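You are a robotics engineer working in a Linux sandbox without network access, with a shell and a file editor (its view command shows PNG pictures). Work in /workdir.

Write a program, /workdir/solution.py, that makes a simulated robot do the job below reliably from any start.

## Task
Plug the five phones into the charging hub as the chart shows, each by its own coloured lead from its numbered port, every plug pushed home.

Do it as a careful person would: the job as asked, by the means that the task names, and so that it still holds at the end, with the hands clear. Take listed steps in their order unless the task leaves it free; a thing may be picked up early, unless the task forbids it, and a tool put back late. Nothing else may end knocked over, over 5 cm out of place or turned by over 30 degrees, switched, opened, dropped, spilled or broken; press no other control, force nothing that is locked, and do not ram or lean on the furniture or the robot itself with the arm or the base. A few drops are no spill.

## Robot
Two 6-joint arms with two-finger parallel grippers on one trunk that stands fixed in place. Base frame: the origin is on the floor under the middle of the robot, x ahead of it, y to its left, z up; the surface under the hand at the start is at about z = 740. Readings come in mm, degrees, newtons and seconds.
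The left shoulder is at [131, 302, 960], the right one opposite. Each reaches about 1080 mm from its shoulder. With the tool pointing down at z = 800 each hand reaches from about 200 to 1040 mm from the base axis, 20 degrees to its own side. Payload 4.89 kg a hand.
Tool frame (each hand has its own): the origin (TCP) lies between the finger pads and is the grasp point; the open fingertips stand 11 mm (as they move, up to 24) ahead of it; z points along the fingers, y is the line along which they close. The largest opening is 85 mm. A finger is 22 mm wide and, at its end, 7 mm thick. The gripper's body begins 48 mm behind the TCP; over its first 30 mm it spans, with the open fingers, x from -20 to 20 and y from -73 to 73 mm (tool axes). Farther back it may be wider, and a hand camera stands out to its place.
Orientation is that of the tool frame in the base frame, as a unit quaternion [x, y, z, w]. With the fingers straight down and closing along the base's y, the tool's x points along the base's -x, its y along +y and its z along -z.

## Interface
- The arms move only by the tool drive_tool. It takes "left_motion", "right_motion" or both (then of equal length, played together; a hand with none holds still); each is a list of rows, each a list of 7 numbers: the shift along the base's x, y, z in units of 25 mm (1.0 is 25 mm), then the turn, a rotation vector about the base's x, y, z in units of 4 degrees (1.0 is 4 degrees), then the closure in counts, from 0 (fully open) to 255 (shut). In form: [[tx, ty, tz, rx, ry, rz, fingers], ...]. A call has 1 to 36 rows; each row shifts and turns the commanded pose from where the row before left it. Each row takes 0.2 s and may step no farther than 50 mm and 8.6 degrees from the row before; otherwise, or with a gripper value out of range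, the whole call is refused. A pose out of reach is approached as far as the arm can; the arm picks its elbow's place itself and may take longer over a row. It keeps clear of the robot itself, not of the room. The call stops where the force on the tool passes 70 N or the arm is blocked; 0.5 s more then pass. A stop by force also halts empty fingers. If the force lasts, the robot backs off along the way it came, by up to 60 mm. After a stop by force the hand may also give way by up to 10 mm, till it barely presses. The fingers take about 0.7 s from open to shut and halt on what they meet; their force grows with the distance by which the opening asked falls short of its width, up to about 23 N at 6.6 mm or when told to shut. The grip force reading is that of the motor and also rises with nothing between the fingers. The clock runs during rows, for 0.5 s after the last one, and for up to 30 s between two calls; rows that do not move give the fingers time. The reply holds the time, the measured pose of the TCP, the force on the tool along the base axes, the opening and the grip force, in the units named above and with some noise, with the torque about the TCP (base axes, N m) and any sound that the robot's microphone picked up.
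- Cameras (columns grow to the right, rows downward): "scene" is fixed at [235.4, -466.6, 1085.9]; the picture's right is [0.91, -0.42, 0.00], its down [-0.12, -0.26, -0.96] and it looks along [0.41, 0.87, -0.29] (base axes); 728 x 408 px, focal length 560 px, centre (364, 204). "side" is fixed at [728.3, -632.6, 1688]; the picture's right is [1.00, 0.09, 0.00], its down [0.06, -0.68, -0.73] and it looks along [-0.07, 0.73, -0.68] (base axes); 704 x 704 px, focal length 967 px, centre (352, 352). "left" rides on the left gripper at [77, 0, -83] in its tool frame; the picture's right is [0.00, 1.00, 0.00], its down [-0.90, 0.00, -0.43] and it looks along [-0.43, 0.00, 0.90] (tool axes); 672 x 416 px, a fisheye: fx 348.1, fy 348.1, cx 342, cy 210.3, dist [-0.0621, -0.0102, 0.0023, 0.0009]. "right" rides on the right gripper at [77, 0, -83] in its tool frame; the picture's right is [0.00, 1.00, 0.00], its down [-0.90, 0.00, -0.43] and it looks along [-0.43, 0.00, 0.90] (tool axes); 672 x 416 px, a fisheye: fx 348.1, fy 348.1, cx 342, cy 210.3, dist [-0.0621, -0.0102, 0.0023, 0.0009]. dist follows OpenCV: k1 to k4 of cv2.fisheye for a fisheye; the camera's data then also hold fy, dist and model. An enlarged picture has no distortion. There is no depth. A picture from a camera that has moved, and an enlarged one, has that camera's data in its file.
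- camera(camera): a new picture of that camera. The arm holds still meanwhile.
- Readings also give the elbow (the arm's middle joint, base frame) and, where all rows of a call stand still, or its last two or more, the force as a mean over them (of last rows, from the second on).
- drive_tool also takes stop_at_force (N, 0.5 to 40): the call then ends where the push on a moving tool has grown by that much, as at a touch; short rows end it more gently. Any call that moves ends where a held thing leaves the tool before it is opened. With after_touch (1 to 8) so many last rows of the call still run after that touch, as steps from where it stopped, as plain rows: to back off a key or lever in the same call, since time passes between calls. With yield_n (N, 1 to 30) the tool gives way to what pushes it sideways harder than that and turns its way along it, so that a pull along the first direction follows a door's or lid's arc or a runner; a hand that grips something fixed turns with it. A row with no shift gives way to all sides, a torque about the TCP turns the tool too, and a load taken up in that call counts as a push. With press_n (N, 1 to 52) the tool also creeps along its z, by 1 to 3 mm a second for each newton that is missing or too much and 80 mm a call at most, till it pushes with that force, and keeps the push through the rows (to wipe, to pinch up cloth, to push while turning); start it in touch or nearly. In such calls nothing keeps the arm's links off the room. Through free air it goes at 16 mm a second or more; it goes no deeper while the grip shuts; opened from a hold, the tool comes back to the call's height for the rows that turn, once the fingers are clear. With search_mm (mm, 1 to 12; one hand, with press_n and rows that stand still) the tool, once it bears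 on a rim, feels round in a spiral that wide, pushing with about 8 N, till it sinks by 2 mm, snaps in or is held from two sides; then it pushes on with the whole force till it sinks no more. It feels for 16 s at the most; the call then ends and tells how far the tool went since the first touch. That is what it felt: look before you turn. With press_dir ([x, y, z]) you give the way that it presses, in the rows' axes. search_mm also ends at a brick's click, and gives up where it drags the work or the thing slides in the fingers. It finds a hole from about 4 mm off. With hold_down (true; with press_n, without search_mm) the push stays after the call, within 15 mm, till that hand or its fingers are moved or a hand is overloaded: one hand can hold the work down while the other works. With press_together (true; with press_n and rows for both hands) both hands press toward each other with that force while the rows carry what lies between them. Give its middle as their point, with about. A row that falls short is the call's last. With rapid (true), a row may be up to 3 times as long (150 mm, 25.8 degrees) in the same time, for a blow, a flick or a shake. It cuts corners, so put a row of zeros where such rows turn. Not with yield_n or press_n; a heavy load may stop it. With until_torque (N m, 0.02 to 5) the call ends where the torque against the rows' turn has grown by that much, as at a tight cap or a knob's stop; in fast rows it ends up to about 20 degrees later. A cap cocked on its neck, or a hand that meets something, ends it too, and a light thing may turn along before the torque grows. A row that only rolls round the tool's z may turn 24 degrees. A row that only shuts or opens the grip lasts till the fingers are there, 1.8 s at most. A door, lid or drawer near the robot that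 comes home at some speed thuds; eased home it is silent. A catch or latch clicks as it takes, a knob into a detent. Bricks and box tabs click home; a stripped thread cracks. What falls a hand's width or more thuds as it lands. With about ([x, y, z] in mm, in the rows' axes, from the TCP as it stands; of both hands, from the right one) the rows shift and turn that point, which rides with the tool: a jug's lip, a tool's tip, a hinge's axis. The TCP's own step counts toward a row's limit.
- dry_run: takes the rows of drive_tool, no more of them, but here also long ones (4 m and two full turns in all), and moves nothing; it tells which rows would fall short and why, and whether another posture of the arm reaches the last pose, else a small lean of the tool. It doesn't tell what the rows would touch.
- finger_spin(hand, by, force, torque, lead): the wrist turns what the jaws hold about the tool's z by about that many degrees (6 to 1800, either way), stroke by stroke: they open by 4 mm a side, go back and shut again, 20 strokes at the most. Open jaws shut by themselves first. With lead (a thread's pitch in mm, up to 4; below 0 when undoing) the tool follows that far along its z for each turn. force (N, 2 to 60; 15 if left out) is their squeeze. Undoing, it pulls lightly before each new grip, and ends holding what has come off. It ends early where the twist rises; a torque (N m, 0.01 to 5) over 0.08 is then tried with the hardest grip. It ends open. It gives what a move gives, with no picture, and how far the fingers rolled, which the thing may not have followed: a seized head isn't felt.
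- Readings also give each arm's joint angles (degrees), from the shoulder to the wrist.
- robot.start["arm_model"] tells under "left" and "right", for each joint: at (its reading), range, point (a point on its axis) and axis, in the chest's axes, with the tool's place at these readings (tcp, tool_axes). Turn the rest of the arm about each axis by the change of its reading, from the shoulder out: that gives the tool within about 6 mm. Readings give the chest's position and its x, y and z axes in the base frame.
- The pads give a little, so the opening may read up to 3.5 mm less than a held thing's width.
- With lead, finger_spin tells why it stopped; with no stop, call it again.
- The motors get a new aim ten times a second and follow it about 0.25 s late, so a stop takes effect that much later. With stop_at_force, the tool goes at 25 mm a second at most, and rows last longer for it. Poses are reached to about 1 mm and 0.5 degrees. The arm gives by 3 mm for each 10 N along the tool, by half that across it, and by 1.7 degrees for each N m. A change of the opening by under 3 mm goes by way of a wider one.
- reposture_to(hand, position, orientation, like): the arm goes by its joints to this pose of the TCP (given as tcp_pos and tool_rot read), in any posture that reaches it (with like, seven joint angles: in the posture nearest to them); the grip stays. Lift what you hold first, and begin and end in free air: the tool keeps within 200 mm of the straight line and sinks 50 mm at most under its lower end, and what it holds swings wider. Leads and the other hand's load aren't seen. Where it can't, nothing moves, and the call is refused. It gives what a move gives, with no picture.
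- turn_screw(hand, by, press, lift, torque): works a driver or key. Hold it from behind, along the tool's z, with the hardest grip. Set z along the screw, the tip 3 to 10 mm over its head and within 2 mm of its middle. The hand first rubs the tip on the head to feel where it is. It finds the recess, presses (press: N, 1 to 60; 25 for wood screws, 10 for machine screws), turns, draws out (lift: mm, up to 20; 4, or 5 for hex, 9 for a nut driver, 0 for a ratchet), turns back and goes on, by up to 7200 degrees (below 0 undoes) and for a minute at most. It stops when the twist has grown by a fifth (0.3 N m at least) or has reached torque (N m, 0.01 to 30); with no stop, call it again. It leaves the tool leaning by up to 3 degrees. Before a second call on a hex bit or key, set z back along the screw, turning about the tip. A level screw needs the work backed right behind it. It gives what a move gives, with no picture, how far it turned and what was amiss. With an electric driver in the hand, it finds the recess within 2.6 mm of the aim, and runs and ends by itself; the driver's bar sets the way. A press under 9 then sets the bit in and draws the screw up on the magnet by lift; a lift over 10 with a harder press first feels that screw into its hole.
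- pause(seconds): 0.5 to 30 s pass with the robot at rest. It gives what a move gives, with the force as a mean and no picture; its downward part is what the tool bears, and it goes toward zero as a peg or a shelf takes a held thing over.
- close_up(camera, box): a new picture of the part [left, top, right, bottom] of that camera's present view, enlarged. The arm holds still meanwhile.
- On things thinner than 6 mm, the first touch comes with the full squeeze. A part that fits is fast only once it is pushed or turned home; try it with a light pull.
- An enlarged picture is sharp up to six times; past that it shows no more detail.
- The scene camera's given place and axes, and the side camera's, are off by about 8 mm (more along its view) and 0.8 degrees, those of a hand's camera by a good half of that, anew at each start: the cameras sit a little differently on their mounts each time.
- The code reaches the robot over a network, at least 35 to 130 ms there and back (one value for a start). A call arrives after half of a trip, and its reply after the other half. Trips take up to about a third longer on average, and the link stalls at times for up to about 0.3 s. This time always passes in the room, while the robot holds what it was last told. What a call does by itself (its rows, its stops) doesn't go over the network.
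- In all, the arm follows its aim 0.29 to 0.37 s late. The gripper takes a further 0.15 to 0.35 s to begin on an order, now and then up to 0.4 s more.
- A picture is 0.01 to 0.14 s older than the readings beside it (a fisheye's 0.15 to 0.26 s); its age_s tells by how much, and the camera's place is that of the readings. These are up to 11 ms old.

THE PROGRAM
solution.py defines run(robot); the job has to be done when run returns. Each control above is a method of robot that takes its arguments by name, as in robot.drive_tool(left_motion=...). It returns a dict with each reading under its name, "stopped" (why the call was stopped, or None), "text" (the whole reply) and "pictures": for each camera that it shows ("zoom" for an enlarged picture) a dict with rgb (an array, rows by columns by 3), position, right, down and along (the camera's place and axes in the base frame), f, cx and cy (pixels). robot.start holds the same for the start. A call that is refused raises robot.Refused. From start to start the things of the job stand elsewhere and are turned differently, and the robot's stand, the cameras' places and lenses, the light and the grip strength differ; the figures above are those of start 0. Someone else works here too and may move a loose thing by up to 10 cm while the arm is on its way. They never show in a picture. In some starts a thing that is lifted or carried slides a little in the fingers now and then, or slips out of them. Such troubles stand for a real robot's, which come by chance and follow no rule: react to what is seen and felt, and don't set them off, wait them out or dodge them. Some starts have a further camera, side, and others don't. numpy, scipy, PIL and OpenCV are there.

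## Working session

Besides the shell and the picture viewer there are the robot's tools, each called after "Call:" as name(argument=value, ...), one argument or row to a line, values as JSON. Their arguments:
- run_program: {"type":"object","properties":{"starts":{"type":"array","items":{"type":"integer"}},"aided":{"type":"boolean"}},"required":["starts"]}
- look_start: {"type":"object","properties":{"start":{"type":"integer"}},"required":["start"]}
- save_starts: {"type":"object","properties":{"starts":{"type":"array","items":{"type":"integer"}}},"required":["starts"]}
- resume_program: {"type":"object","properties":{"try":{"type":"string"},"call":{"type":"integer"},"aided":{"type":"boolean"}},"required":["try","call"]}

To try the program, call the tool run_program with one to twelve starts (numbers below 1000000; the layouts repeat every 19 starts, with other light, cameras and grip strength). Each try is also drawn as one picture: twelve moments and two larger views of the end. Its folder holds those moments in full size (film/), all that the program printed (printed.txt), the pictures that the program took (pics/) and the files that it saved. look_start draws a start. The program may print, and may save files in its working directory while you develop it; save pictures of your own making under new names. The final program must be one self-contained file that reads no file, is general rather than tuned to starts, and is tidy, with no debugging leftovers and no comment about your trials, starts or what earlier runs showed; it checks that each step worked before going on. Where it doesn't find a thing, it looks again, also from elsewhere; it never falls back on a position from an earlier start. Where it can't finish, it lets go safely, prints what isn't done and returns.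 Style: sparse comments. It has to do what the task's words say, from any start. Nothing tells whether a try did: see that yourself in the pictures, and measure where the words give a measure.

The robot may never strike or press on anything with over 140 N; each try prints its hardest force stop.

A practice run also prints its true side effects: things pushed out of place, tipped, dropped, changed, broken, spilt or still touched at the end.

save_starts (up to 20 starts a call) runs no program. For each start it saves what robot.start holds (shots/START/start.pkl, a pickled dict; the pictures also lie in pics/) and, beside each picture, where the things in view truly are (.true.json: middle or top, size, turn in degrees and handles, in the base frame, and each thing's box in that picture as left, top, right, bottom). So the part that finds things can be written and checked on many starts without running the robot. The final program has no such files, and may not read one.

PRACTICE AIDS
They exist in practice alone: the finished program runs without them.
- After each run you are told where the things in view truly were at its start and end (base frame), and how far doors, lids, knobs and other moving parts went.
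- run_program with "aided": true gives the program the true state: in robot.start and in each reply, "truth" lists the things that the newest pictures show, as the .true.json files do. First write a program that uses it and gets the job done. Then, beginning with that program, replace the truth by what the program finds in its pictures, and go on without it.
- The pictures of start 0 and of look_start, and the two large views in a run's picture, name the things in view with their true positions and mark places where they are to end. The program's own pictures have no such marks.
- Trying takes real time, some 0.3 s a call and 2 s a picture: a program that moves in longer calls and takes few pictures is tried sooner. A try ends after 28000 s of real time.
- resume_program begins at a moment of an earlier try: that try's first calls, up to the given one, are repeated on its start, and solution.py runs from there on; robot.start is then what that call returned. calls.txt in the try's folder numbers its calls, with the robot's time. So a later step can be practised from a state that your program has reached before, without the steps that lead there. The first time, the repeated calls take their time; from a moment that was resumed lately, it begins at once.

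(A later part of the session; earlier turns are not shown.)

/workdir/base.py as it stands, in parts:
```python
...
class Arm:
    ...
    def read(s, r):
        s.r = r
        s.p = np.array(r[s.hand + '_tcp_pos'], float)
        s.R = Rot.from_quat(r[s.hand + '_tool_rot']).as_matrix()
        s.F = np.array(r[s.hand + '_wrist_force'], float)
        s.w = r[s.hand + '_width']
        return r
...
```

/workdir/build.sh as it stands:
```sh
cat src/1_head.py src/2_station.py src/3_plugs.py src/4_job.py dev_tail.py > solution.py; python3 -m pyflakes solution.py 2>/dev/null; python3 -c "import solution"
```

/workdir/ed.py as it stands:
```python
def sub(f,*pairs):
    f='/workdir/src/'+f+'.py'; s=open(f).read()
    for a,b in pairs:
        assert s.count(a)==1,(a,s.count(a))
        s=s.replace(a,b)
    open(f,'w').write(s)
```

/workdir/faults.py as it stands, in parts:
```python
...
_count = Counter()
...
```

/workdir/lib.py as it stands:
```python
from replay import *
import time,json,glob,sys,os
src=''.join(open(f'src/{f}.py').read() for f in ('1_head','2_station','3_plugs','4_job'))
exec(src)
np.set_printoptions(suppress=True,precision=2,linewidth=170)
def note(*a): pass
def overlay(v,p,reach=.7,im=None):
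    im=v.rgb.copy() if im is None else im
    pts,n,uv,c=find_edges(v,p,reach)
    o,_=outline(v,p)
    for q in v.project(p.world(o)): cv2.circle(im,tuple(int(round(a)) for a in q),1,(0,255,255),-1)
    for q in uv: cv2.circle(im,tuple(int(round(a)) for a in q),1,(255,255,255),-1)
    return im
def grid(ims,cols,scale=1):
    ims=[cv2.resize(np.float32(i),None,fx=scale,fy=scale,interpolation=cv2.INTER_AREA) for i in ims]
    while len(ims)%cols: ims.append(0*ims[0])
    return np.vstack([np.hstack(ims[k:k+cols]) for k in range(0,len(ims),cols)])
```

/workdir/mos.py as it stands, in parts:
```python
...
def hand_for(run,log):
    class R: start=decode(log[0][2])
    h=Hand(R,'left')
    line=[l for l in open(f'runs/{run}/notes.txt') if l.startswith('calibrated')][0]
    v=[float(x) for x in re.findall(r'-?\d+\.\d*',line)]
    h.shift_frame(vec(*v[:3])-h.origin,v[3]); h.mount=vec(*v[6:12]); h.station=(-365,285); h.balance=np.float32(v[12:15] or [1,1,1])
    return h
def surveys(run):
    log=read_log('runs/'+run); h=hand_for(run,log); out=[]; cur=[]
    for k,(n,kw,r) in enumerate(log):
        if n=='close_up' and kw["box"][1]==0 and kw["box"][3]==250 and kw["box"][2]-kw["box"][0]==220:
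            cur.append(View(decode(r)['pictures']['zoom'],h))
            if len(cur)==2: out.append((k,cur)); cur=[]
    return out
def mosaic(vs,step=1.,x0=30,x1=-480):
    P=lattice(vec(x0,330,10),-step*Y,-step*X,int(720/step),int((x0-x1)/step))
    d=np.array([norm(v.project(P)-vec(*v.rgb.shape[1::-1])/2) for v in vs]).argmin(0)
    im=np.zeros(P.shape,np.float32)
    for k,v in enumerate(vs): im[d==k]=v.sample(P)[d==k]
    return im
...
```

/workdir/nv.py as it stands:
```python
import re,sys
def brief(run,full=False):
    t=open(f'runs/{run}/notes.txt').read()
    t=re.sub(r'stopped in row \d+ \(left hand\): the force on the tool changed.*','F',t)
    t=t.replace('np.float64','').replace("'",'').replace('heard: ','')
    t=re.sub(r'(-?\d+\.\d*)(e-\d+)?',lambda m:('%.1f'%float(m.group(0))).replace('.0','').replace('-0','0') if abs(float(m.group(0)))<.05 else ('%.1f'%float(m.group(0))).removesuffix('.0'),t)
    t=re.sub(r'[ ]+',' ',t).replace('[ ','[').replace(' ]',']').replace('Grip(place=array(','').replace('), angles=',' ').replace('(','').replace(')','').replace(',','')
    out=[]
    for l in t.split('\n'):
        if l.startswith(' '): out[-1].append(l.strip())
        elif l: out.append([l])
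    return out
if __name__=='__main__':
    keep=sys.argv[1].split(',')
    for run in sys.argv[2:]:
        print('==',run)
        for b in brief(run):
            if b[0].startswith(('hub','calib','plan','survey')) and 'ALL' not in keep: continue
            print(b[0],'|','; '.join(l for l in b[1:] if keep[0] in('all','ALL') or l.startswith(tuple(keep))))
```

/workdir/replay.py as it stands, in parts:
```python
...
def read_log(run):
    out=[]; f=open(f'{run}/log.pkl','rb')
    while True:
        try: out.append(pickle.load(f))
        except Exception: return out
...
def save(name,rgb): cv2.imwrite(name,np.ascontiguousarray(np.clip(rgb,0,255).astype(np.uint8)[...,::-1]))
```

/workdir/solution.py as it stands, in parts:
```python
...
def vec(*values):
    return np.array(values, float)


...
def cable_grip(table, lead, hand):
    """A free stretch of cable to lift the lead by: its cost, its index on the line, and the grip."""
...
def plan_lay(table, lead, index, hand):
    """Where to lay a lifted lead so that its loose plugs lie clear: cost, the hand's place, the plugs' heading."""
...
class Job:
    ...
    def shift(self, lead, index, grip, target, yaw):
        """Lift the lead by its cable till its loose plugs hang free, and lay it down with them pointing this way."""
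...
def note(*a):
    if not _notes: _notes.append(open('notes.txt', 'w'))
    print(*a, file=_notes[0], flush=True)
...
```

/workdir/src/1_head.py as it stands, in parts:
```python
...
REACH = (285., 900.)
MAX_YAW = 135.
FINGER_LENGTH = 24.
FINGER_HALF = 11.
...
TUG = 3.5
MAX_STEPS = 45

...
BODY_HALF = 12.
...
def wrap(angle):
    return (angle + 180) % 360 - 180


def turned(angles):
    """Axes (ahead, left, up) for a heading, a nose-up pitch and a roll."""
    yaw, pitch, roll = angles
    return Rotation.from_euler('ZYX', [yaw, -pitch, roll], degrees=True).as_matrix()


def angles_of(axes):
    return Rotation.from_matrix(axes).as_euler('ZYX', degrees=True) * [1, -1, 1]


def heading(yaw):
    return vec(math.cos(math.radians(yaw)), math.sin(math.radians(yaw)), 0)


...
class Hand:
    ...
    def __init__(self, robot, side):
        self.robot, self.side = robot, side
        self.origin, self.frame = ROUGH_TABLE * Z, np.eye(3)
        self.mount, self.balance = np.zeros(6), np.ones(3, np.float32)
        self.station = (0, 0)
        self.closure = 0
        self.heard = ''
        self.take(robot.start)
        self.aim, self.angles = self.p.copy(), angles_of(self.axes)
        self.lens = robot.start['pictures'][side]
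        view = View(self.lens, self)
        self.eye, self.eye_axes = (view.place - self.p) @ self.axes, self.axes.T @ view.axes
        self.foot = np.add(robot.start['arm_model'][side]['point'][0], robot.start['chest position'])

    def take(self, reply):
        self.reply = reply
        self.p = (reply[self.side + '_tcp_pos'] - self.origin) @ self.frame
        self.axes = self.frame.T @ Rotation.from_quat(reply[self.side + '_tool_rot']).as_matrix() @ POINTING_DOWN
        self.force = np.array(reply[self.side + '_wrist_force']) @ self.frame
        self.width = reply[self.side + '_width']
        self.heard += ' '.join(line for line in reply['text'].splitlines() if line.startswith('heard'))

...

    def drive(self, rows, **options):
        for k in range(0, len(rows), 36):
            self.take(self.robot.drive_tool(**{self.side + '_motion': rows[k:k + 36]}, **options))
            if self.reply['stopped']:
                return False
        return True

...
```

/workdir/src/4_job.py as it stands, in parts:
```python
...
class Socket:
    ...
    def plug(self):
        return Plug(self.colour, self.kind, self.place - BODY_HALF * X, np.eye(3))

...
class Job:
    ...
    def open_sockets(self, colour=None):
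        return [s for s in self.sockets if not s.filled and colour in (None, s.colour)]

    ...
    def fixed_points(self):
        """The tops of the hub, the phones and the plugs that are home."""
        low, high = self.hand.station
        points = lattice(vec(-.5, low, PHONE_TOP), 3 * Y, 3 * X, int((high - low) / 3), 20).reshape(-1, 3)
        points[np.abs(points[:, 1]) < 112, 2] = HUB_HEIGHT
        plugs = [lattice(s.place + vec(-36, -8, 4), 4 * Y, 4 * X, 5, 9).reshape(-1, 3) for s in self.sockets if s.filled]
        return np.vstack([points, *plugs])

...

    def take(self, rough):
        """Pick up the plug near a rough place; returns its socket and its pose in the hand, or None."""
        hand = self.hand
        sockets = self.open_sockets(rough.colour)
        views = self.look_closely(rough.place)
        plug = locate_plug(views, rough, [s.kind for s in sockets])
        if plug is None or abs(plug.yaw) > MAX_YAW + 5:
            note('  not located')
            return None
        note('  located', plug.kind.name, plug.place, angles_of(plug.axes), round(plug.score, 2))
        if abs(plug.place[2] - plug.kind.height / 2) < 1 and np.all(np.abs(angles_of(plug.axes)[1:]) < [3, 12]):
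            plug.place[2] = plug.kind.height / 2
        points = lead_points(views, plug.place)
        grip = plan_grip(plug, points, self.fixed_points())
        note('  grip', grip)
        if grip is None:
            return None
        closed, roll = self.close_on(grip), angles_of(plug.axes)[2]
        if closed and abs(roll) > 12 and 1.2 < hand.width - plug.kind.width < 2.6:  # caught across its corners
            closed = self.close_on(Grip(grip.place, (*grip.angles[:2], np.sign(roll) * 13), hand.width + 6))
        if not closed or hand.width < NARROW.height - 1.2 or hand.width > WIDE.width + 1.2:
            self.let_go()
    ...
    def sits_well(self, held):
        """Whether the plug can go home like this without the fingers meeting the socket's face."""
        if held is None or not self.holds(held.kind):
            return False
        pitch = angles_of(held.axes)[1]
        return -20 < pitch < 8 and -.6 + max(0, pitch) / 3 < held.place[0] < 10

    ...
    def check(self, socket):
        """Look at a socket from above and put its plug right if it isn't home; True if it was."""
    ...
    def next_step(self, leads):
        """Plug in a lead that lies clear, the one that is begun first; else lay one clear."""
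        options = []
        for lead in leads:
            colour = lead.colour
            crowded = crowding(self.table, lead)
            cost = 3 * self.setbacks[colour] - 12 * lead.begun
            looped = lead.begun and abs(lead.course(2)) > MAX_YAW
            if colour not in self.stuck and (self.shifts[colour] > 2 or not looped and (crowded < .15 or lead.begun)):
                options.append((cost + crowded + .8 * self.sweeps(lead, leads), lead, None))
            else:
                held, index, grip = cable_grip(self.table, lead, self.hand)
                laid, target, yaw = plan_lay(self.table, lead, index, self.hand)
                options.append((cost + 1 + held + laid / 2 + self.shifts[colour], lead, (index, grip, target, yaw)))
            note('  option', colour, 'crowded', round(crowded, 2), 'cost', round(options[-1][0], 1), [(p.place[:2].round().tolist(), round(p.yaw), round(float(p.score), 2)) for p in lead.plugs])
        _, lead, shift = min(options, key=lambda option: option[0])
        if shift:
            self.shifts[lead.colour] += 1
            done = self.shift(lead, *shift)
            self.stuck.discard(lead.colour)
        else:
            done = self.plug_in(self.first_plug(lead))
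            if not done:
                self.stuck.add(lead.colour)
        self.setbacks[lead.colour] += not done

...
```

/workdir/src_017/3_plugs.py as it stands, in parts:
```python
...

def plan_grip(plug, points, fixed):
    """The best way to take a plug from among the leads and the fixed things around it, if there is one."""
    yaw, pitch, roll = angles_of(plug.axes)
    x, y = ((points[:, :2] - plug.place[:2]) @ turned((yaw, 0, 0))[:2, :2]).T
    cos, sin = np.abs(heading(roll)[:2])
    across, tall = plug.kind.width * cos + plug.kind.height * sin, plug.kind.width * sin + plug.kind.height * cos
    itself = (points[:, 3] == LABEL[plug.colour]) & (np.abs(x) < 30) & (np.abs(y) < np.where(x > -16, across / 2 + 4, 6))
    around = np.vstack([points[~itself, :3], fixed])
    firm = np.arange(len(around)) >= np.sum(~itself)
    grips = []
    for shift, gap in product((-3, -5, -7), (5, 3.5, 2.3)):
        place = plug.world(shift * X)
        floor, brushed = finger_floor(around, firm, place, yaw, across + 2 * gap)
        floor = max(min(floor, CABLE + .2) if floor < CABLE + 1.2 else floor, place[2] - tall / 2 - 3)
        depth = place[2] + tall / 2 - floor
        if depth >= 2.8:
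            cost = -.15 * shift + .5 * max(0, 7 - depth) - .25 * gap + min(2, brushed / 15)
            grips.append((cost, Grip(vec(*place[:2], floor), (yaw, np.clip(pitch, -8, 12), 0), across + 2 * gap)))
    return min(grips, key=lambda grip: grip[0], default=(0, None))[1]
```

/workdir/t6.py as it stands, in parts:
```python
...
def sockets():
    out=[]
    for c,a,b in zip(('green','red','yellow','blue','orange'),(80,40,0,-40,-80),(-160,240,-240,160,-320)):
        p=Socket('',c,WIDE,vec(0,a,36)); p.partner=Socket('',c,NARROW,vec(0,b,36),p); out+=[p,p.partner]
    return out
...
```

```bash
cd /workdir; rm -rf runs/*/pics; python3 odd.py 018 | sed -E 's/; (guess|aligned|down|socket) [^;]*//g' | cut -c1-420; grep -h "^end" runs/018*/notes.txt; python3 mos.py 018_start16 "range(0,42)" 3
```

```text
018_start13 #3 take yellow [-56 -142.8 4] t 192.2 call 84 | located wide [-55.8 -140.6 4.1] [8.2 -0.3 0.7] 0.9; grip [-58.8 -141 0] 8.2 -0.3 0 opening=26.1; width 15.8; held [3.2 -0.5 -19.8] [0.1 -0.5 0] 1 w 15.8; FAULT slip at [-58.1 -25.1 78.4]; failed 0 None
018_start13 #10 take red [-262 173.2 4] t 546.1 call 228 | located narrow [-261.1 170.5 3.1] [-15.6 -0.1 1.6] 0.9; grip [-264 171.3 0] -15.6 -0.1 0 opening=22.6; width 12.3; held [2.7 -0.8 -21.2] [0.2 -1.5 0.1] 0.9 w 12.3; FAULT slip at [-43.4 239.1 79.9]; failed 0 None
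018_start13 #12 take green [-208 -53.8 4] t 639.1 call 277 | located wide [-205.5 -52.4 3.6] [83.8 0.6 0.3] 0.8; grip [-205.9 -55.3 0.7] 83.8 0.6 0 opening=20.6
018_start13 #15 take green [-17 65.2 4] t 769.5 call 340 | located wide [-18.7 65.7 4.9] [44.4 -0.5 9.1] 0.8; grip None
018_start13 #22 reseat the blue lead in its phone call 520 | down [0.2 0.6 0] [-0.6 0.5 0] None; width 12.4; pushed: short -0.5 [-14.1 0.2 20] [-1.5 0.3 0.4] F; seated the blue lead in its phone [0.8 -0.6 -0.1] [-0.2 -0.1 -1.6] 0.9
018_start15 #1 take blue [-99 45.2 4] t 80 call 50 | located narrow [-99.8 45.8 3.6] [34.6 -0.4 -3.5] 0.8; grip [-102.3 44 0] 34.6 -0.4 0 opening=22.8; width 12.4; held [3 -0.3 -20.7] [0.1 -1.3 0] 1 w 12.4; FAULT slip at [-60.6 147.6 77.5]; failed 0 None
018_start15 #8 take red [-221 86.2 4] t 399.9 call 183 | located wide [-221.2 86.7 3.8] [1 -0.1 -3.5] 0.9; grip [-224.2 86.6 0] 1 -0.1 0 opening=26.5; width 16; held [2.1 -0.3 -20.3] [0.2 -1.1 0] 1 w 16; FAULT slip at [-32.9 39.6 78]; failed 0 None
018_start15 #16 reseat the orange lead in its phone call 421 | down [0.1 -0.4 -0.7] [0.1 -1.4 -0.5] None; width 12.6; pushed: short -1.9 [-12.9 0.3 18.9] [-0.3 0.9 -0.3] F; seated the orange lead in its phone [1.9 0 0.1] [-0.1 -0.1 -0.1] 0.9
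018_start15 #16 reseat the red lead in its phone call 448 | down [0.7 0 -0.5] [-0.5 0.2 -0.9] None; width 12.5; pushed: short -1.6 [-12.6 0.4 19.1] [-1.6 0.2 -0.2] F; seated the red lead in its phone [1.7 0.1 -0.1] [-0.2 -0.1 -1.2] 0.9
018_start16 #2 take red [-42 170.2 4] t 138.9 call 71 | located wide [-40.6 170.5 3.9] [-3.6 0.4 -1.7] 0.9; grip [-43.6 170.7 0] -3.6 0.4 0 opening=26.2; width 15.9; held [2.4 0.2 -20.4] [0 -1.1 0] 1 w 15.9; FAULT slip at [-55.6 54.2 78.7]; failed 0 None
018_start16 #8 take orange [-65 -384.9 4] t 407.7 call 194 | located narrow [-64.2 -383.9 4.5] [-6.3 -0.5 4.1] 0.9; grip [-67.2 -383.5 0] -6.3 -0.5 0 opening=22.9; width 12.3; held [3 0.5 -20.8] [-0.1 0.1 0] 1 w 12.3; FAULT slip at [-31.2 -320 68.1]; failed 0 None
018_start16 #12 take yellow [-38 -8.8 4] t 613.5 call 292 | located wide [-38.8 -9.2 12.8] [43.2 -32.3 6.7] 0.9; grip None
018_start16 #13 shift yellow 13 [-108.1 -86.3 -0.3] 45.5 0 0 opening=20 [-220 -174.8 0] 60 t 624.8 call 301 | down [-0.1 -0.1 0.5] [-0.7 -0.2 0.2] None; width 2.8; carried False [-124.4 -103.5 171.5] 2.8 [0 0.8 -2] F
018_start16 #14 take yellow [-156 -81.8 4] t 659.1 call 314 | located wide [-155.3 -79.6 12.3] [18.8 -34.6 -0.2] 0.9; grip [-157.6 -80.4 7] 18.8 -8 0 opening=26; width 15.9; held [2.1 0.3 -20] [-0.1 -26.4 -0.1] 1 w 15.9; lay down [-160 -74.8 24] 0
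018_start16 #16 take yellow [-247 -180.8 4] t 725.6 call 346 | not located
018_start16 #19 take orange [-209 -187.8 4] t 841.2 call 393 | located narrow [-208 -187.3 3.4] [-81 0.6 42] 0.7; grip None
018_start16 #23 take yellow [-246 -116.8 4] t 979.7 call 455 | not located
018_start16 #29 take yellow [-264 -174.8 4] t 1249.4 call 570 | not located
018_start16 #30 shift yellow 10 [-246.2 -205.5 -0.3] 45 0 0 opening=20 [-260 -174.8 0] 60 t 1263 call 579 | down [1 0.4 0.1] [-0.4 -0.2 0.1] None; width 1.2
018_start16 #31 take yellow [-237 -186.8 4] t 1285.9 call 588 | not located
018_start16 #33 take yellow [-258 -164.8 4] t 1338.6 call 611 | not located
018_start16 #35 take yellow [-264 -164.8 4] t 1388.7 call 634 | not located
018_start16 #37 take yellow [-246 -167.8 4] t 1441.2 call 658 | not located
018_start16 #39 take yellow [-274 -154.8 4] t 1492.4 call 681 | not located
018_start16 #41 take yellow [-276 -152.8 4] t 1542.2 call 704 | not located
018_start16 #43 reseat the yellow lead in its phone call 753 | down [-0.2 0.4 -0.3] [0 -0.4 0.5] None; width 12.3; pushed: short -4 [-11.1 -0.1 19.3] [-2.7 -0.1 0] F; seated the yellow lead in its phone [0.9 0.2 0.1] [-0.5 -0.1 0] 0.9
018_start16 #43 reseat the blue lead in port 4 call 768 | down [0.3 0.1 0.1] [0.4 0.3 -0.4] None; width 15.9; pushed: short -0.5 [-14.1 -0.2 19.6] [-1.5 -0.5 1.5] F; seated the blue lead in port 4 [0.2 -0.2 -0.1] [-0.2 -0.1 -2] 0.8
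018_start16 #43 reseat the green lead in port 1 call 783 | down [0.4 0 0] [-0.5 -0.3 0.5] None; width 16.1; pushed: short -0.6 [-14 -0.2 19.9] [-1.7 0.4 0.2] F; seated the green lead in port 1 [0.3 -0.2 -0.1] [-0.1 -0.1 -1.7] 0.9
018_start16 #43 reseat the blue lead in its phone call 794 | down [-0.4 -0.4 -0.1] [0.3 -0.1 0.4] None; width 12.4; pushed: short -0.2 [-14.9 -0.4 19.7] [-1.7 0.7 -0.3] F; seated the blue lead in its phone [0.7 -0.2 -0.1] [-0.3 -0.1 -1.3] 0.9
018_start17 #1 take red [-76 169.3 4] t 83.8 call 52 | located wide [-76.7 171.2 3.5] [-18.1 -0.2 1.2] 0.8; grip [-79.6 172.2 0] -18.2 -0.2 0 opening=26.2; width 15.9; held [4 0.2 -20.4] [-0.1 -0.3 0] 1 w 15.9; FAULT slip at [-62.2 65 77.9]; failed 0 None
018_start17 #7 take yellow [-237 -174.7 4] t 354.5 call 181 | located narrow [-235.6 -173.6 3.7] [1.4 -0.1 0.9] 0.8; grip [-238.6 -173.7 0] 1.4 -0.1 0 opening=22.5; width 12.5; held [3 -0.1 -21.1] [0.1 -1 0.1] 0.9 w 12.5; FAULT slip at [-43.3 -239.3 78.3]; failed 0.1 None
018_start17 #16 reseat the yellow lead in its phone call 423 | down [-0.8 -0.1 2.8] [-0.1 1 0.4] None; width 12.4; pushed: short -1 [-14.2 -0.1 20.5] [-1.9 0 2.5] F; seated the yellow lead in its phone [0.8 -0.5 0.1] [0.2 -0.1 0] 0.9
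018_start17 #16 reseat the green lead in its phone call 436 | down [1.1 1.3 6.4] [-1.1 0.4 3] F; seated the green lead in its phone [-9.3 1.3 -0.1] [-3.3 -0.1 -1.3] 0.8
018_start17 #16 reseat the green lead in its phone call 444 | down [-1.4 0.2 1.7] [0.6 -0.7 -0.8] None; width 12.5; pushed: short -2.9 [-12.2 0 20.6] [-0.2 0.4 0.6] F; seated the green lead in its phone [1.1 -0.3 -0.1] [0.3 -0.1 1.4] 0.9
018_start18 #1 take yellow [-52 -130 4] t 86.8 call 56 | located wide [-50.6 -128.5 3.9] [13.6 0.7 -1] 0.8; grip [-53.5 -129.2 0] 13.6 0.7 0 opening=26.1; width 16.1; held [3.3 0.5 -20.9] [-0.3 -1.3 -0.1] 0.9 w 16.1; FAULT slip at [-60.1 -15 80.2]; failed 0 None
018_start18 #8 take red [-234 225 4] t 417.5 call 201 | located narrow [-233.3 226.3 3.7] [-0.6 -0.2 1.6] 0.9; grip [-236.3 226.4 0] -0.6 -0.2 0 opening=22.6; width 12.7; held [3.6 0.3 -20.8] [-0.2 -1.2 0] 0.9 w 12.7; FAULT slip at [-33.2 239.2 76.8]; failed 0 None
018_start18 #11 take green [-47 67 4] t 575.6 call 286 | located wide [-45.9 69 4.1] [51.5 -2.8 5.6] 0.8; grip [-47.8 66.7 5] 51.5 -2.8 0 opening=26.7; width 0
018_start18 #19 reseat the blue lead in its phone call 494 | down [-0.3 0 0.1] [-0.2 0.1 0.2] None; width 12.4; pushed: short -1.4 [-13.6 -1 20] [-1.2 0.8 0.1] F; seated the blue lead in its phone [1.3 -0.8 0] [-0.1 -0.1 -0.9] 0.9
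insp 183 min [-32.29 -15.62  -0.16 -81.14  -0.2   -2.01   0.     0.  ] max [ 6.79  8.33  0.17 53.37  0.49  1.45  0.99  1.  ]
after 53 min [-0.02 -1.16 -0.37 -0.3  -0.01 -0.32  0.65  0.  ] max [1.54 0.92 0.01 0.79 0.28 0.32 0.98 1.  ]
loc 69 min [-284.5  -383.87    2.36 -104.73  -34.58   -9.9     0.73] max [-18.67 277.57  12.77 125.66   1.54  42.02   0.92]
held 117 min [  1.13  -0.81 -22.86  -0.51 -26.39  -0.19   0.84  12.1 ] max [  4.19   1.14 -19.77   0.49   1.51   0.13   0.99  16.3 ]
sock 53 min [-0.64 -0.43  0.    0.25] max [0.74 0.45 0.   0.84]
short 63 min [-4.] max [0.04]
insp phone 0 [-32.29 -20.92  -7.15   0.93   6.79] [0.   0.01 0.35]
insp phone 1 [-15.08  -8.48   1.04   1.68   1.93] [0.15 0.72 0.97]
end {'red': 1, 'yellow': 1, 'green': 2} {'red': 2, 'orange': 1, 'yellow': 1, 'blue': 1, 'green': 3}
end {'blue': 1, 'red': 1} {'blue': 1, 'green': 1, 'red': 2, 'yellow': 1}
end {'red': 1, 'yellow': 13, 'orange': 2} {'green': 3, 'red': 1, 'yellow': 13, 'orange': 2}
end {'red': 1, 'yellow': 1} {'red': 1, 'yellow': 2, 'blue': 1, 'green': 1}
end {'yellow': 1, 'red': 1, 'green': 1} {'yellow': 1, 'red': 2, 'green': 2, 'blue': 1}
```

View /workdir/v/a.png

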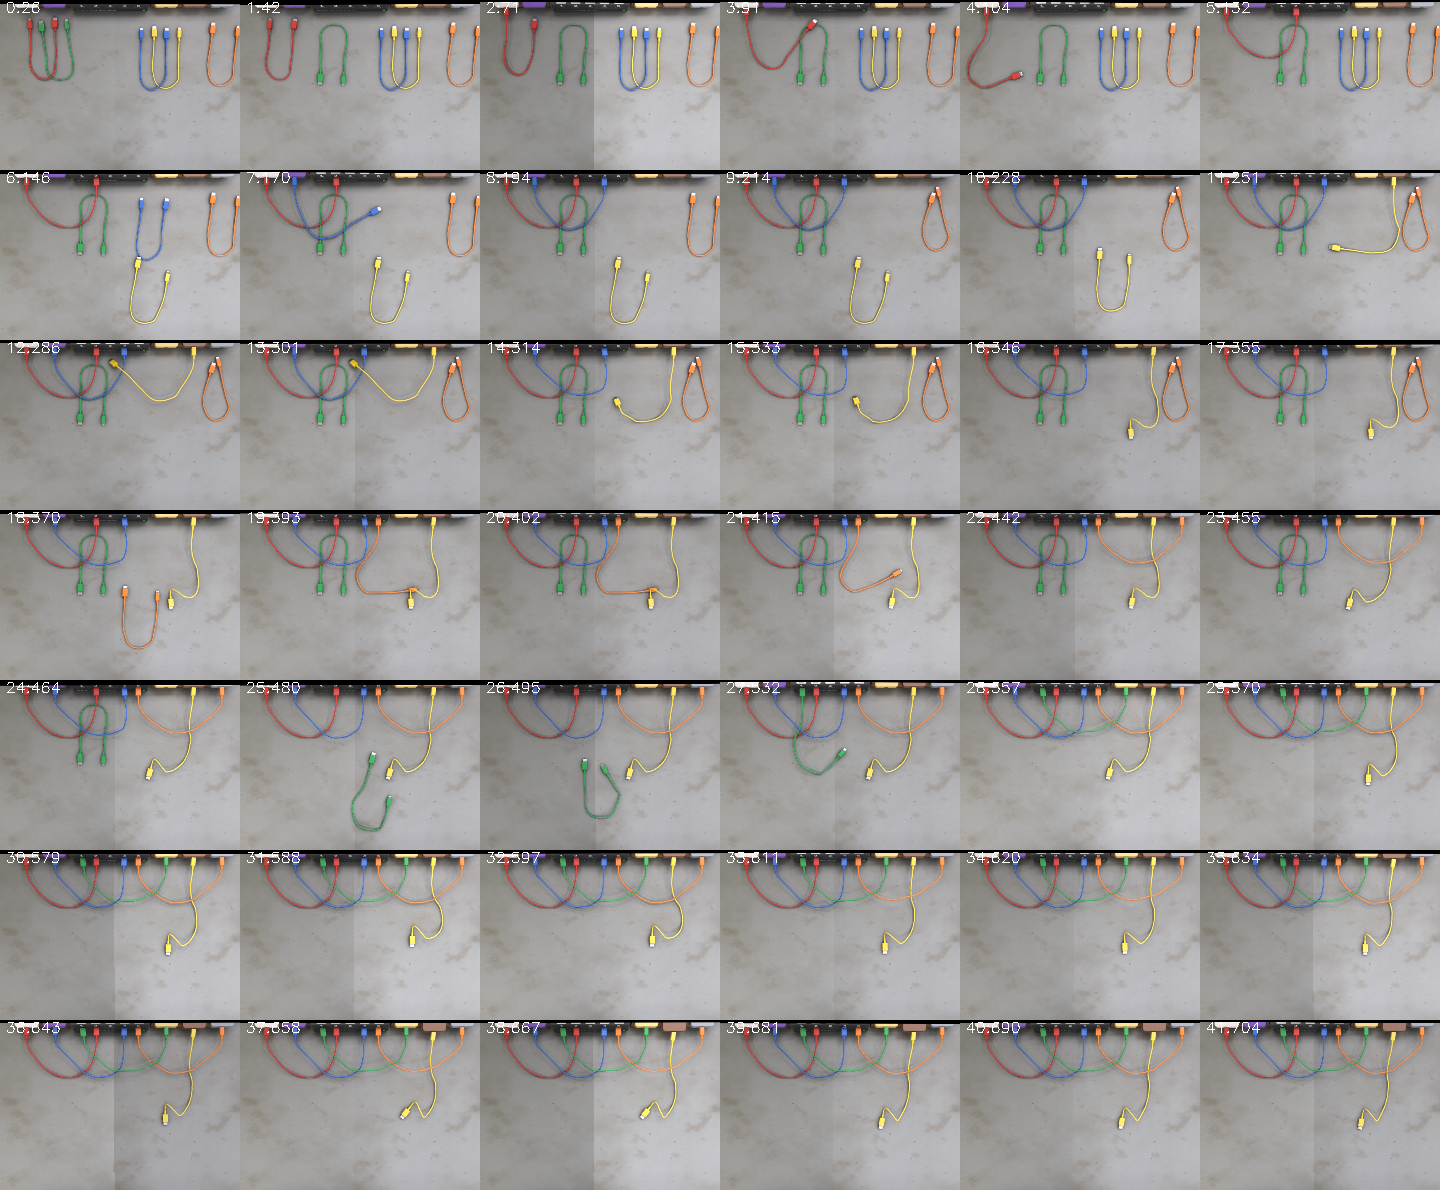

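```bash
cd /workdir; cat > t17.py <<'E'
from mos import *
log=read_log('runs/018_start16')
am=log[0][2]['arm_model']['left']
for k,v in am.items(): print(k,v)
h=hand_for('018_start16',log)
rows=[]
for n,kw,r in log[1:]:
    if 'left_joint angles' in r and 'left_tcp_pos' in r:
        h.take(r); a=angles_of(h.axes)
        if abs(a[0])>100 and abs(a[1])<3: rows.append([*h.p[:2],a[0],*r['left_joint angles']])
print(np.array(rows)[::12])
S=surveys('018_start16')
save('v/a.png',grid([mosaic(S[i][1],1,40,-330)[:,330:] for i in (35,36,37,41)],4))
E
python3 t17.py
```

```text
at [-30.34, -11.92, 0.0, 112.61, 100.69, 90.0, -30.34]
range [[-170.0, 170.0], [-95.0, 112.0], [0.0, 0.0], [2.0, 164.0], [-66.0, 273.0], [-170.0, 170.0], [-175.0, 175.0]]
point [[60.0, 420.0, 0.0], [129.7, 300.9, 0.0], [129.7, 300.9, 0.0], [-12.2, 369.6, 415.8], [320.2, 564.2, 343.1], [384.4, 454.6, 343.1], [470.7, 505.1, 243.1]]
axis [[0.0, 0.0, -1.0], [-0.5051, 0.8631, 0.0], [0.0, 0.0, 0.0], [-0.5051, 0.8631, 0.0], [0.5051, -0.8631, 0.0], [0.8631, 0.5051, 0.0], [0.0, 0.0, 1.0]]
slides [False, False, False, False, False, False, False]
tcp [470.7, 505.1, 101.1]
tool_axes [[-1.0, 0.0, 0.0], [0.0, 1.0, 0.0], [0.0, 0.0, -1.0]]
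[[-213.72 -215.61 -126.67   18.1    25.9     0.    117.4   143.1    89.6  -108.5 ]
 [-245.2  -205.07 -134.67   18.2    25.8     0.    123.2   149.     89.8  -116.4 ]]
```

View /workdir/v/a.png

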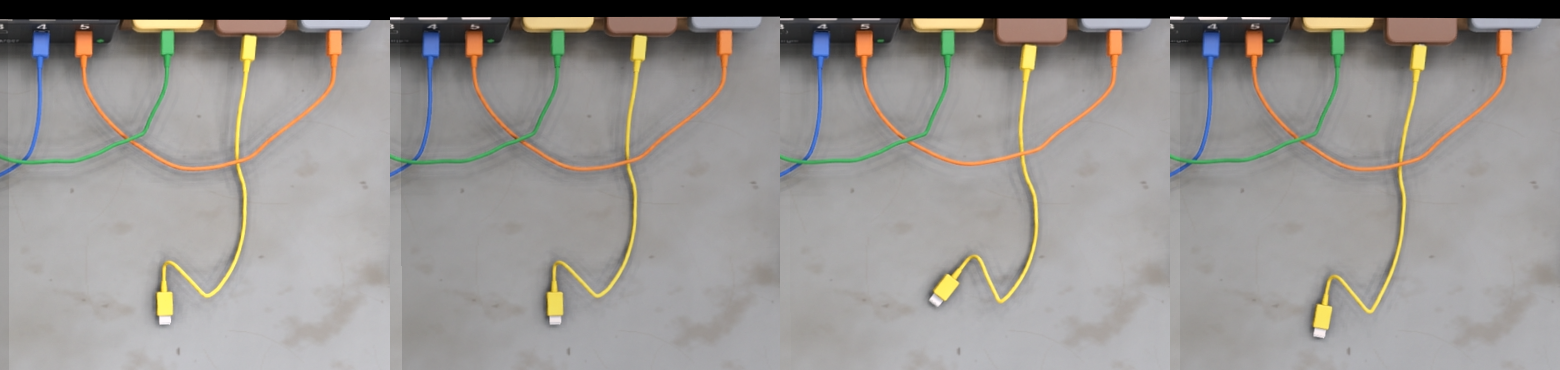

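```bash
cd /workdir; python3 - <<'E'
from ed import sub
sub('1_head',("""        self.foot = np.add(robot.start['arm_model'][side]['point'][0], robot.start['chest position'])
""","""        model = robot.start['arm_model'][side]
        self.foot = np.add(model['point'][0], robot.start['chest position'])
        self.crank = np.subtract(model['tcp'], model['point'][0]) @ model['axis'][1]
"""),("""    def drive(self, rows, **options):
""","""    def nearest_yaw(self, p, yaw):
        \"\"\"The heading nearest to this one that the wrist can turn to at a place.\"\"\"
        x, y, _ = p - (self.foot - self.origin) @ self.frame
        middle = math.degrees(math.atan2(y, x) - math.asin(self.crank / max(math.hypot(x, y), REACH[0])))
        return np.clip(np.clip(yaw, middle - 170, middle + 170), -175, 175)

    def drive(self, rows, **options):
"""),("MAX_STEPS = 45","MAX_STEPS = 60"),("MAX_YAW = 135.\n","EASY_YAW = 135.\nMAX_SKEW = 30.\n"))
sub('3_plugs',("""def plan_grip(plug, points, fixed):
    \"\"\"The best way to take a plug from among the leads and the fixed things around it, if there is one.\"\"\"
    yaw, pitch, roll = angles_of(plug.axes)
    x, y = ((points[:, :2] - plug.place[:2]) @ turned((yaw, 0, 0))[:2, :2]).T
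""","""def plan_grip(plug, yaw, points, fixed):
    \"\"\"The best way to take a plug at this heading from among the things around it, if there is one.\"\"\"
    _, pitch, roll = angles_of(plug.axes)
    skew = abs(wrap(plug.yaw - yaw))
    if skew > MAX_SKEW:
        return None
    x, y = ((points[:, :2] - plug.place[:2]) @ turned((plug.yaw, 0, 0))[:2, :2]).T
"""),("""    around = np.vstack([points[~itself, :3], fixed])
""","""    across += 2 * BODY_HALF * heading(skew)[1]
    around = np.vstack([points[~itself, :3], fixed])
"""))
s=open('src/4_job.py').read().replace("""        if plug is None or abs(plug.yaw) > MAX_YAW + 5:""","        if plug is None:").replace('MAX_YAW','EASY_YAW')
open('src/4_job.py','w').write(s)
sub('4_job',("grip = plan_grip(plug, points, self.fixed_points())","grip = plan_grip(plug, self.grip_yaw(plug), points, self.fixed_points())"),
("""    def take(self, rough):
""","""    def grip_yaw(self, plug):
        \"\"\"The hand's heading for a plug, wound the way its cable runs; the other way only as a last resort.\"\"\"
        side = next(s.side for s in self.open_sockets(plug.colour) if s.kind is plug.kind)
        yaw = wrap(plug.yaw - 45 * side) + 45 * side
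        if self.setbacks[plug.colour] > 3 and abs(self.hand.nearest_yaw(plug.place, yaw) - yaw) > MAX_SKEW:
            yaw -= 360 * np.sign(yaw)
        return self.hand.nearest_yaw(plug.place, yaw)

    def take(self, rough):
"""),("return -20 < pitch < 8","return -30 < pitch < 8"),
("""            self.stuck.discard(lead.colour)
""","""            self.stuck.discard(lead.colour)
            if lead.begun:
                self.check(lead.sockets[0].partner)
"""))
E
cat > t18.py <<'E'
from mos import *
for run in ('018_start16','017_start10'):
    log=read_log('runs/'+run); h=hand_for(run,log); e=[]
    for n,kw,r in log[1:]:
        if 'left_joint angles' in r and 'left_tcp_pos' in r:
            h.take(r); a=angles_of(h.axes)
            if abs(a[1])<1 and abs(a[2])<1:
                lo,hi=h.nearest_yaw(h.p,-400),h.nearest_yaw(h.p,400)
                j=r['left_joint angles'][6]
                e.append((j+lo-a[0],j+hi-a[0],lo,hi))
    print(np.min(e,0),np.max(e,0))
E
python3 t18.py; grep -n "plug.yaw\|\.yaw" src/4_job.py | cut -c1-170
```

```text
[-170.41  137.16 -175.    139.12] [-144.09  170.39 -132.3   175.  ]
[-170.6   121.21 -175.    144.09] [-149.2   170.26 -116.18  175.  ]
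68:    return plug is not None and socket.plug.place[0] - plug.place[0] < .7 and abs(plug.yaw) < 1.5
115:        cost += swapped + sum(abs(plug.yaw) > 65 or plug.place[0] < -290 for plug in lead.plugs)
335:        yaw = wrap(plug.yaw - 45 * side) + 45 * side
397:            poses.append((hand.aim - 15 * heading(plug.yaw) + 1.5 * Z, None))
556:            note('  option', colour, 'crowded', round(crowded, 2), 'cost', round(options[-1][0], 1), [(p.place[:2].round().tolist(), round(p.yaw), round(float(p.score
```

```bash
cd /workdir; cat > faults2.py <<'E'
_next = Job.next_step
def next_step(self, leads):
    for lead in leads:
        if lead.begun and lead.colour in FAULT_BACK and not _count[lead.colour]:
            _count[lead.colour] = 1
            _, index, grip = cable_grip(self.table, lead, self.hand)
            side = lead.sockets[0].side
            note('FAULT backwards')
            self.shift(lead, index, grip, lead.sockets[0].partner.place * Y + vec(-255, 60 * side, 0), side * FAULT_BACK[lead.colour])
            self.shifts[lead.colour] = 3
            return
        if not lead.begun and lead.colour in FAULT_SWAP and not _count[lead.colour] and len(leads) <= 2:
            _count[lead.colour] = 1
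            _, index, grip = cable_grip(self.table, lead, self.hand)
            _, target, yaw = plan_lay(self.table, lead, index, self.hand)
            lead.sockets = lead.sockets[::-1]
            note('FAULT swapped')
            self.shift(lead, index, grip, target, yaw)
            self.shifts[lead.colour] = 3
            return
    if len(leads) > 2: leads = [l for l in leads if l.colour not in FAULT_SWAP]
    _next(self, leads)
Job.next_step = next_step
E
sh build.sh; cat faults.py faults2.py >> solution.py; cat >> solution.py <<'E'
FAULT_BRING = {}
FAULT_SHIFT = {2: .3}
FAULT_PULL = {}
FAULT_BACK = {'yellow': 175, 'red': 160}
FAULT_SWAP = ('orange',)
E
python3 -c "import solution"
```

```text
(no output)
```

Call:
run_program(
  starts=[4000,4001,4002,4005],
)

```text
start 4000: the program ran to its end; ended at 2402 s after 1104 calls; force stops 0; side effects: none; picture: runs/019_start4000/film.png
truly, at the start (base frame, mm): red charging lead middle [618.0, 649.0, 742.0]; wide red plug middle [702.0, 583.0, 744.0], turned -107.0 degrees; narrow red plug middle [724.0, 656.0, 744.0], turned -107.0 degrees; green charging lead middle [490.0, 444.0, 742.0]; wide green plug middle [598.0, 444.0, 744.0], turned -111.0 degrees; narrow green plug middle [570.0, 373.0, 744.0], turned -111.0 degrees; blue charging lead middle [599.0, 253.0, 742.0]; wide blue plug middle [682.0, 180.0, 744.0], turned -81.0 degrees; narrow blue plug middle [669.0, 255.0, 744.0], turned -81.0 degrees; yellow charging lead middle [526.0, 304.0, 742.0]; wide yellow plug middle [634.0, 310.0, 744.0], turned -108.0 degrees; narrow yellow plug middle [609.0, 238.0, 744.0], turned -108.0 degrees; orange charging lead middle [429.0, 181.0, 742.0]; wide orange plug middle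 [536.0, 165.0, 744.0], turned -119.0 degrees; narrow orange plug middle [497.0, 99.0, 744.0], turned -119.0 degrees; spray pump middle [520.0, -80.0, 784.0], turned -90.0 degrees
truly, at the end (base frame, mm): red charging lead middle [626.0, 486.0, 759.0]; wide red plug middle [712.0, 385.0, 776.0], turned -90.0 degrees; narrow red plug middle [711.0, 585.0, 776.0], turned -90.0 degrees; green charging lead middle [635.0, 305.0, 757.0]; wide green plug middle [712.0, 425.0, 776.0], turned -90.0 degrees; narrow green plug middle [711.0, 185.0, 776.0], turned -90.0 degrees; blue charging lead middle [639.0, 422.0, 763.0]; wide blue plug middle [712.0, 305.0, 776.0], turned -90.0 degrees; narrow blue plug middle [711.0, 505.0, 776.0], turned -90.0 degrees; yellow charging lead middle [635.0, 214.0, 762.0]; wide yellow plug middle [711.0, 343.0, 776.0], turned -84.0 degrees; narrow yellow plug middle [711.0, 105.0, 776.0], turned -90.0 degrees; orange charging lead middle [554.0, 221.0, 758.0]; wide orange plug middle [712.0, 265.0, 777.0], turned 90.0 degrees; narrow orange plug middle [513.0, 187.0, 747.0], turned 93.0 degrees; grey customer phone middle [550.0, 110.0, 746.0], turned -102.0 degrees
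Not done: the orange lead in its phone
wall 2683 cpu 77 calls 1104

start 4001: the program ran to its end; ended at 978 s after 434 calls; force stops 0; side effects: none; picture: runs/019_start4001/film.png
truly, at the start (base frame, mm): red charging lead middle [504.0, 484.0, 743.0]; wide red plug middle [598.0, 433.0, 744.0], turned -98.0 degrees; narrow red plug middle [608.0, 508.0, 744.0], turned -98.0 degrees; green charging lead middle [585.0, 495.0, 742.0]; wide green plug middle [691.0, 504.0, 744.0], turned -106.0 degrees; narrow green plug middle [669.0, 431.0, 744.0], turned -106.0 degrees; blue charging lead middle [561.0, 261.0, 743.0]; wide blue plug middle [667.0, 301.0, 745.0], turned -56.0 degrees; narrow blue plug middle [609.0, 347.0, 744.0], turned -52.0 degrees; yellow charging lead middle [564.0, 240.0, 744.0]; wide yellow plug middle [684.0, 239.0, 744.0], turned -111.0 degrees; narrow yellow plug middle [623.0, 162.0, 744.0], turned -109.0 degrees; orange charging lead middle [561.0, 64.0, 742.0]; wide orange plug middle [666.0, 42.0, 744.0], turned -123.0 degrees; narrow orange plug middle [624.0, -21.0, 744.0], turned -123.0 degrees; spray pump middle [520.0, -80.0, 784.0], turned -90.0 degrees
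truly, at the end (base frame, mm): red charging lead middle [626.0, 485.0, 758.0]; wide red plug middle [712.0, 385.0, 776.0], turned -90.0 degrees; narrow red plug middle [711.0, 585.0, 776.0], turned -90.0 degrees; green charging lead middle [634.0, 305.0, 762.0]; wide green plug middle [712.0, 425.0, 776.0], turned -90.0 degrees; narrow green plug middle [711.0, 185.0, 776.0], turned -90.0 degrees; blue charging lead middle [627.0, 409.0, 762.0]; wide blue plug middle [712.0, 305.0, 776.0], turned -90.0 degrees; narrow blue plug middle [711.0, 505.0, 776.0], turned -90.0 degrees; yellow charging lead middle [635.0, 222.0, 764.0]; wide yellow plug middle [712.0, 345.0, 776.0], turned -90.0 degrees; narrow yellow plug middle [711.0, 105.0, 776.0], turned -90.0 degrees; orange charging lead middle [644.0, 151.0, 771.0]; wide orange plug middle [712.0, 265.0, 777.0], turned 90.0 degrees; narrow orange plug middle [711.0, 26.0, 776.0], turned 90.0 degrees; white customer phone middle [795.0, 585.0, 776.0], turned -90.0 degrees
All ten plugs are home.
wall 1023 cpu 33 calls 434

start 4002: the program ran to its end; ended at 978 s after 434 calls; force stops 0; side effects: none; picture: runs/019_start4002/film.png
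truly, at the start (base frame, mm): red charging lead middle [610.0, 619.0, 742.0]; wide red plug middle [691.0, 548.0, 744.0], turned -111.0 degrees; narrow red plug middle [716.0, 620.0, 744.0], turned -111.0 degrees; green charging lead middle [486.0, 417.0, 742.0]; wide green plug middle [588.0, 453.0, 744.0], turned -91.0 degrees; narrow green plug middle [584.0, 378.0, 744.0], turned -92.0 degrees; blue charging lead middle [537.0, 331.0, 742.0]; wide blue plug middle [622.0, 266.0, 744.0], turned -107.0 degrees; narrow blue plug middle [643.0, 339.0, 744.0], turned -107.0 degrees; yellow charging lead middle [484.0, 172.0, 742.0]; wide yellow plug middle [580.0, 221.0, 744.0], turned -83.0 degrees; narrow yellow plug middle [587.0, 146.0, 744.0], turned -83.0 degrees; orange charging lead middle [562.0, 135.0, 743.0]; wide orange plug middle [650.0, 196.0, 744.0], turned -76.0 degrees; narrow orange plug middle [668.0, 122.0, 744.0], turned -76.0 degrees; spray pump middle [520.0, -80.0, 784.0], turned -90.0 degrees
truly, at the end (base frame, mm): red charging lead middle [626.0, 485.0, 759.0]; wide red plug middle [712.0, 385.0, 776.0], turned -90.0 degrees; narrow red plug middle [711.0, 585.0, 776.0], turned -90.0 degrees; green charging lead middle [635.0, 306.0, 759.0]; wide green plug middle [712.0, 425.0, 776.0], turned -90.0 degrees; narrow green plug middle [711.0, 185.0, 776.0], turned -90.0 degrees; blue charging lead middle [626.0, 405.0, 759.0]; wide blue plug middle [712.0, 305.0, 776.0], turned -90.0 degrees; narrow blue plug middle [711.0, 506.0, 776.0], turned -90.0 degrees; yellow charging lead middle [636.0, 227.0, 757.0]; wide yellow plug middle [712.0, 345.0, 776.0], turned -90.0 degrees; narrow yellow plug middle [711.0, 105.0, 776.0],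 turned -90.0 degrees; orange charging lead middle [643.0, 155.0, 762.0]; wide orange plug middle [712.0, 265.0, 777.0], turned 90.0 degrees; narrow orange plug middle [711.0, 24.0, 776.0], turned 90.0 degrees; white customer phone middle [795.0, 585.0, 776.0], turned -90.0 degrees
All ten plugs are home.
wall 998 cpu 34 calls 434

start 4005: the program ran to its end; ended at 1038 s after 498 calls; force stops 0; side effects: none; picture: runs/019_start4005/film.png
truly, at the start (base frame, mm): red charging lead middle [583.0, 584.0, 742.0]; wide red plug middle [690.0, 592.0, 744.0], turned -67.0 degrees; narrow red plug middle [657.0, 660.0, 744.0], turned -65.0 degrees; green charging lead middle [572.0, 503.0, 744.0]; wide green plug middle [674.0, 500.0, 744.0], turned -115.0 degrees; narrow green plug middle [654.0, 431.0, 744.0], turned -117.0 degrees; blue charging lead middle [514.0, 315.0, 742.0]; wide blue plug middle [619.0, 294.0, 744.0], turned -80.0 degrees; narrow blue plug middle [605.0, 369.0, 744.0], turned -80.0 degrees; yellow charging lead middle [526.0, 185.0, 742.0]; wide yellow plug middle [626.0, 225.0, 744.0], turned -89.0 degrees; narrow yellow plug middle [626.0, 149.0, 744.0], turned -89.0 degrees; orange charging lead middle [454.0, 109.0, 743.0]; wide orange plug middle [532.0, 182.0, 745.0], turned -68.0 degrees; narrow orange plug middle [560.0, 111.0, 744.0], turned -68.0 degrees; spray pump middle [520.0, -80.0, 784.0], turned -90.0 degrees
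truly, at the end (base frame, mm): red charging lead middle [625.0, 485.0, 759.0]; wide red plug middle [712.0, 385.0, 776.0], turned -90.0 degrees; narrow red plug middle [711.0, 585.0, 776.0], turned -90.0 degrees; green charging lead middle [635.0, 306.0, 764.0]; wide green plug middle [712.0, 425.0, 776.0], turned -90.0 degrees; narrow green plug middle [711.0, 185.0, 776.0], turned -90.0 degrees; blue charging lead middle [625.0, 405.0, 759.0]; wide blue plug middle [712.0, 305.0, 776.0], turned -90.0 degrees; narrow blue plug middle [711.0, 505.0, 776.0], turned -90.0 degrees; yellow charging lead middle [633.0, 225.0, 766.0]; wide yellow plug middle [712.0, 345.0, 776.0], turned -90.0 degrees; narrow yellow plug middle [711.0, 105.0, 776.0], turned -90.0 degrees; orange charging lead middle [654.0, 147.0, 772.0]; wide orange plug middle [712.0, 265.0, 776.0], turned 91.0 degrees; narrow orange plug middle [711.0, 25.0, 776.0], turned 90.0 degrees; white customer phone middle [795.0, 585.0, 776.0], turned -90.0 degrees
All ten plugs are home.
wall 1045 cpu 34 calls 498
```

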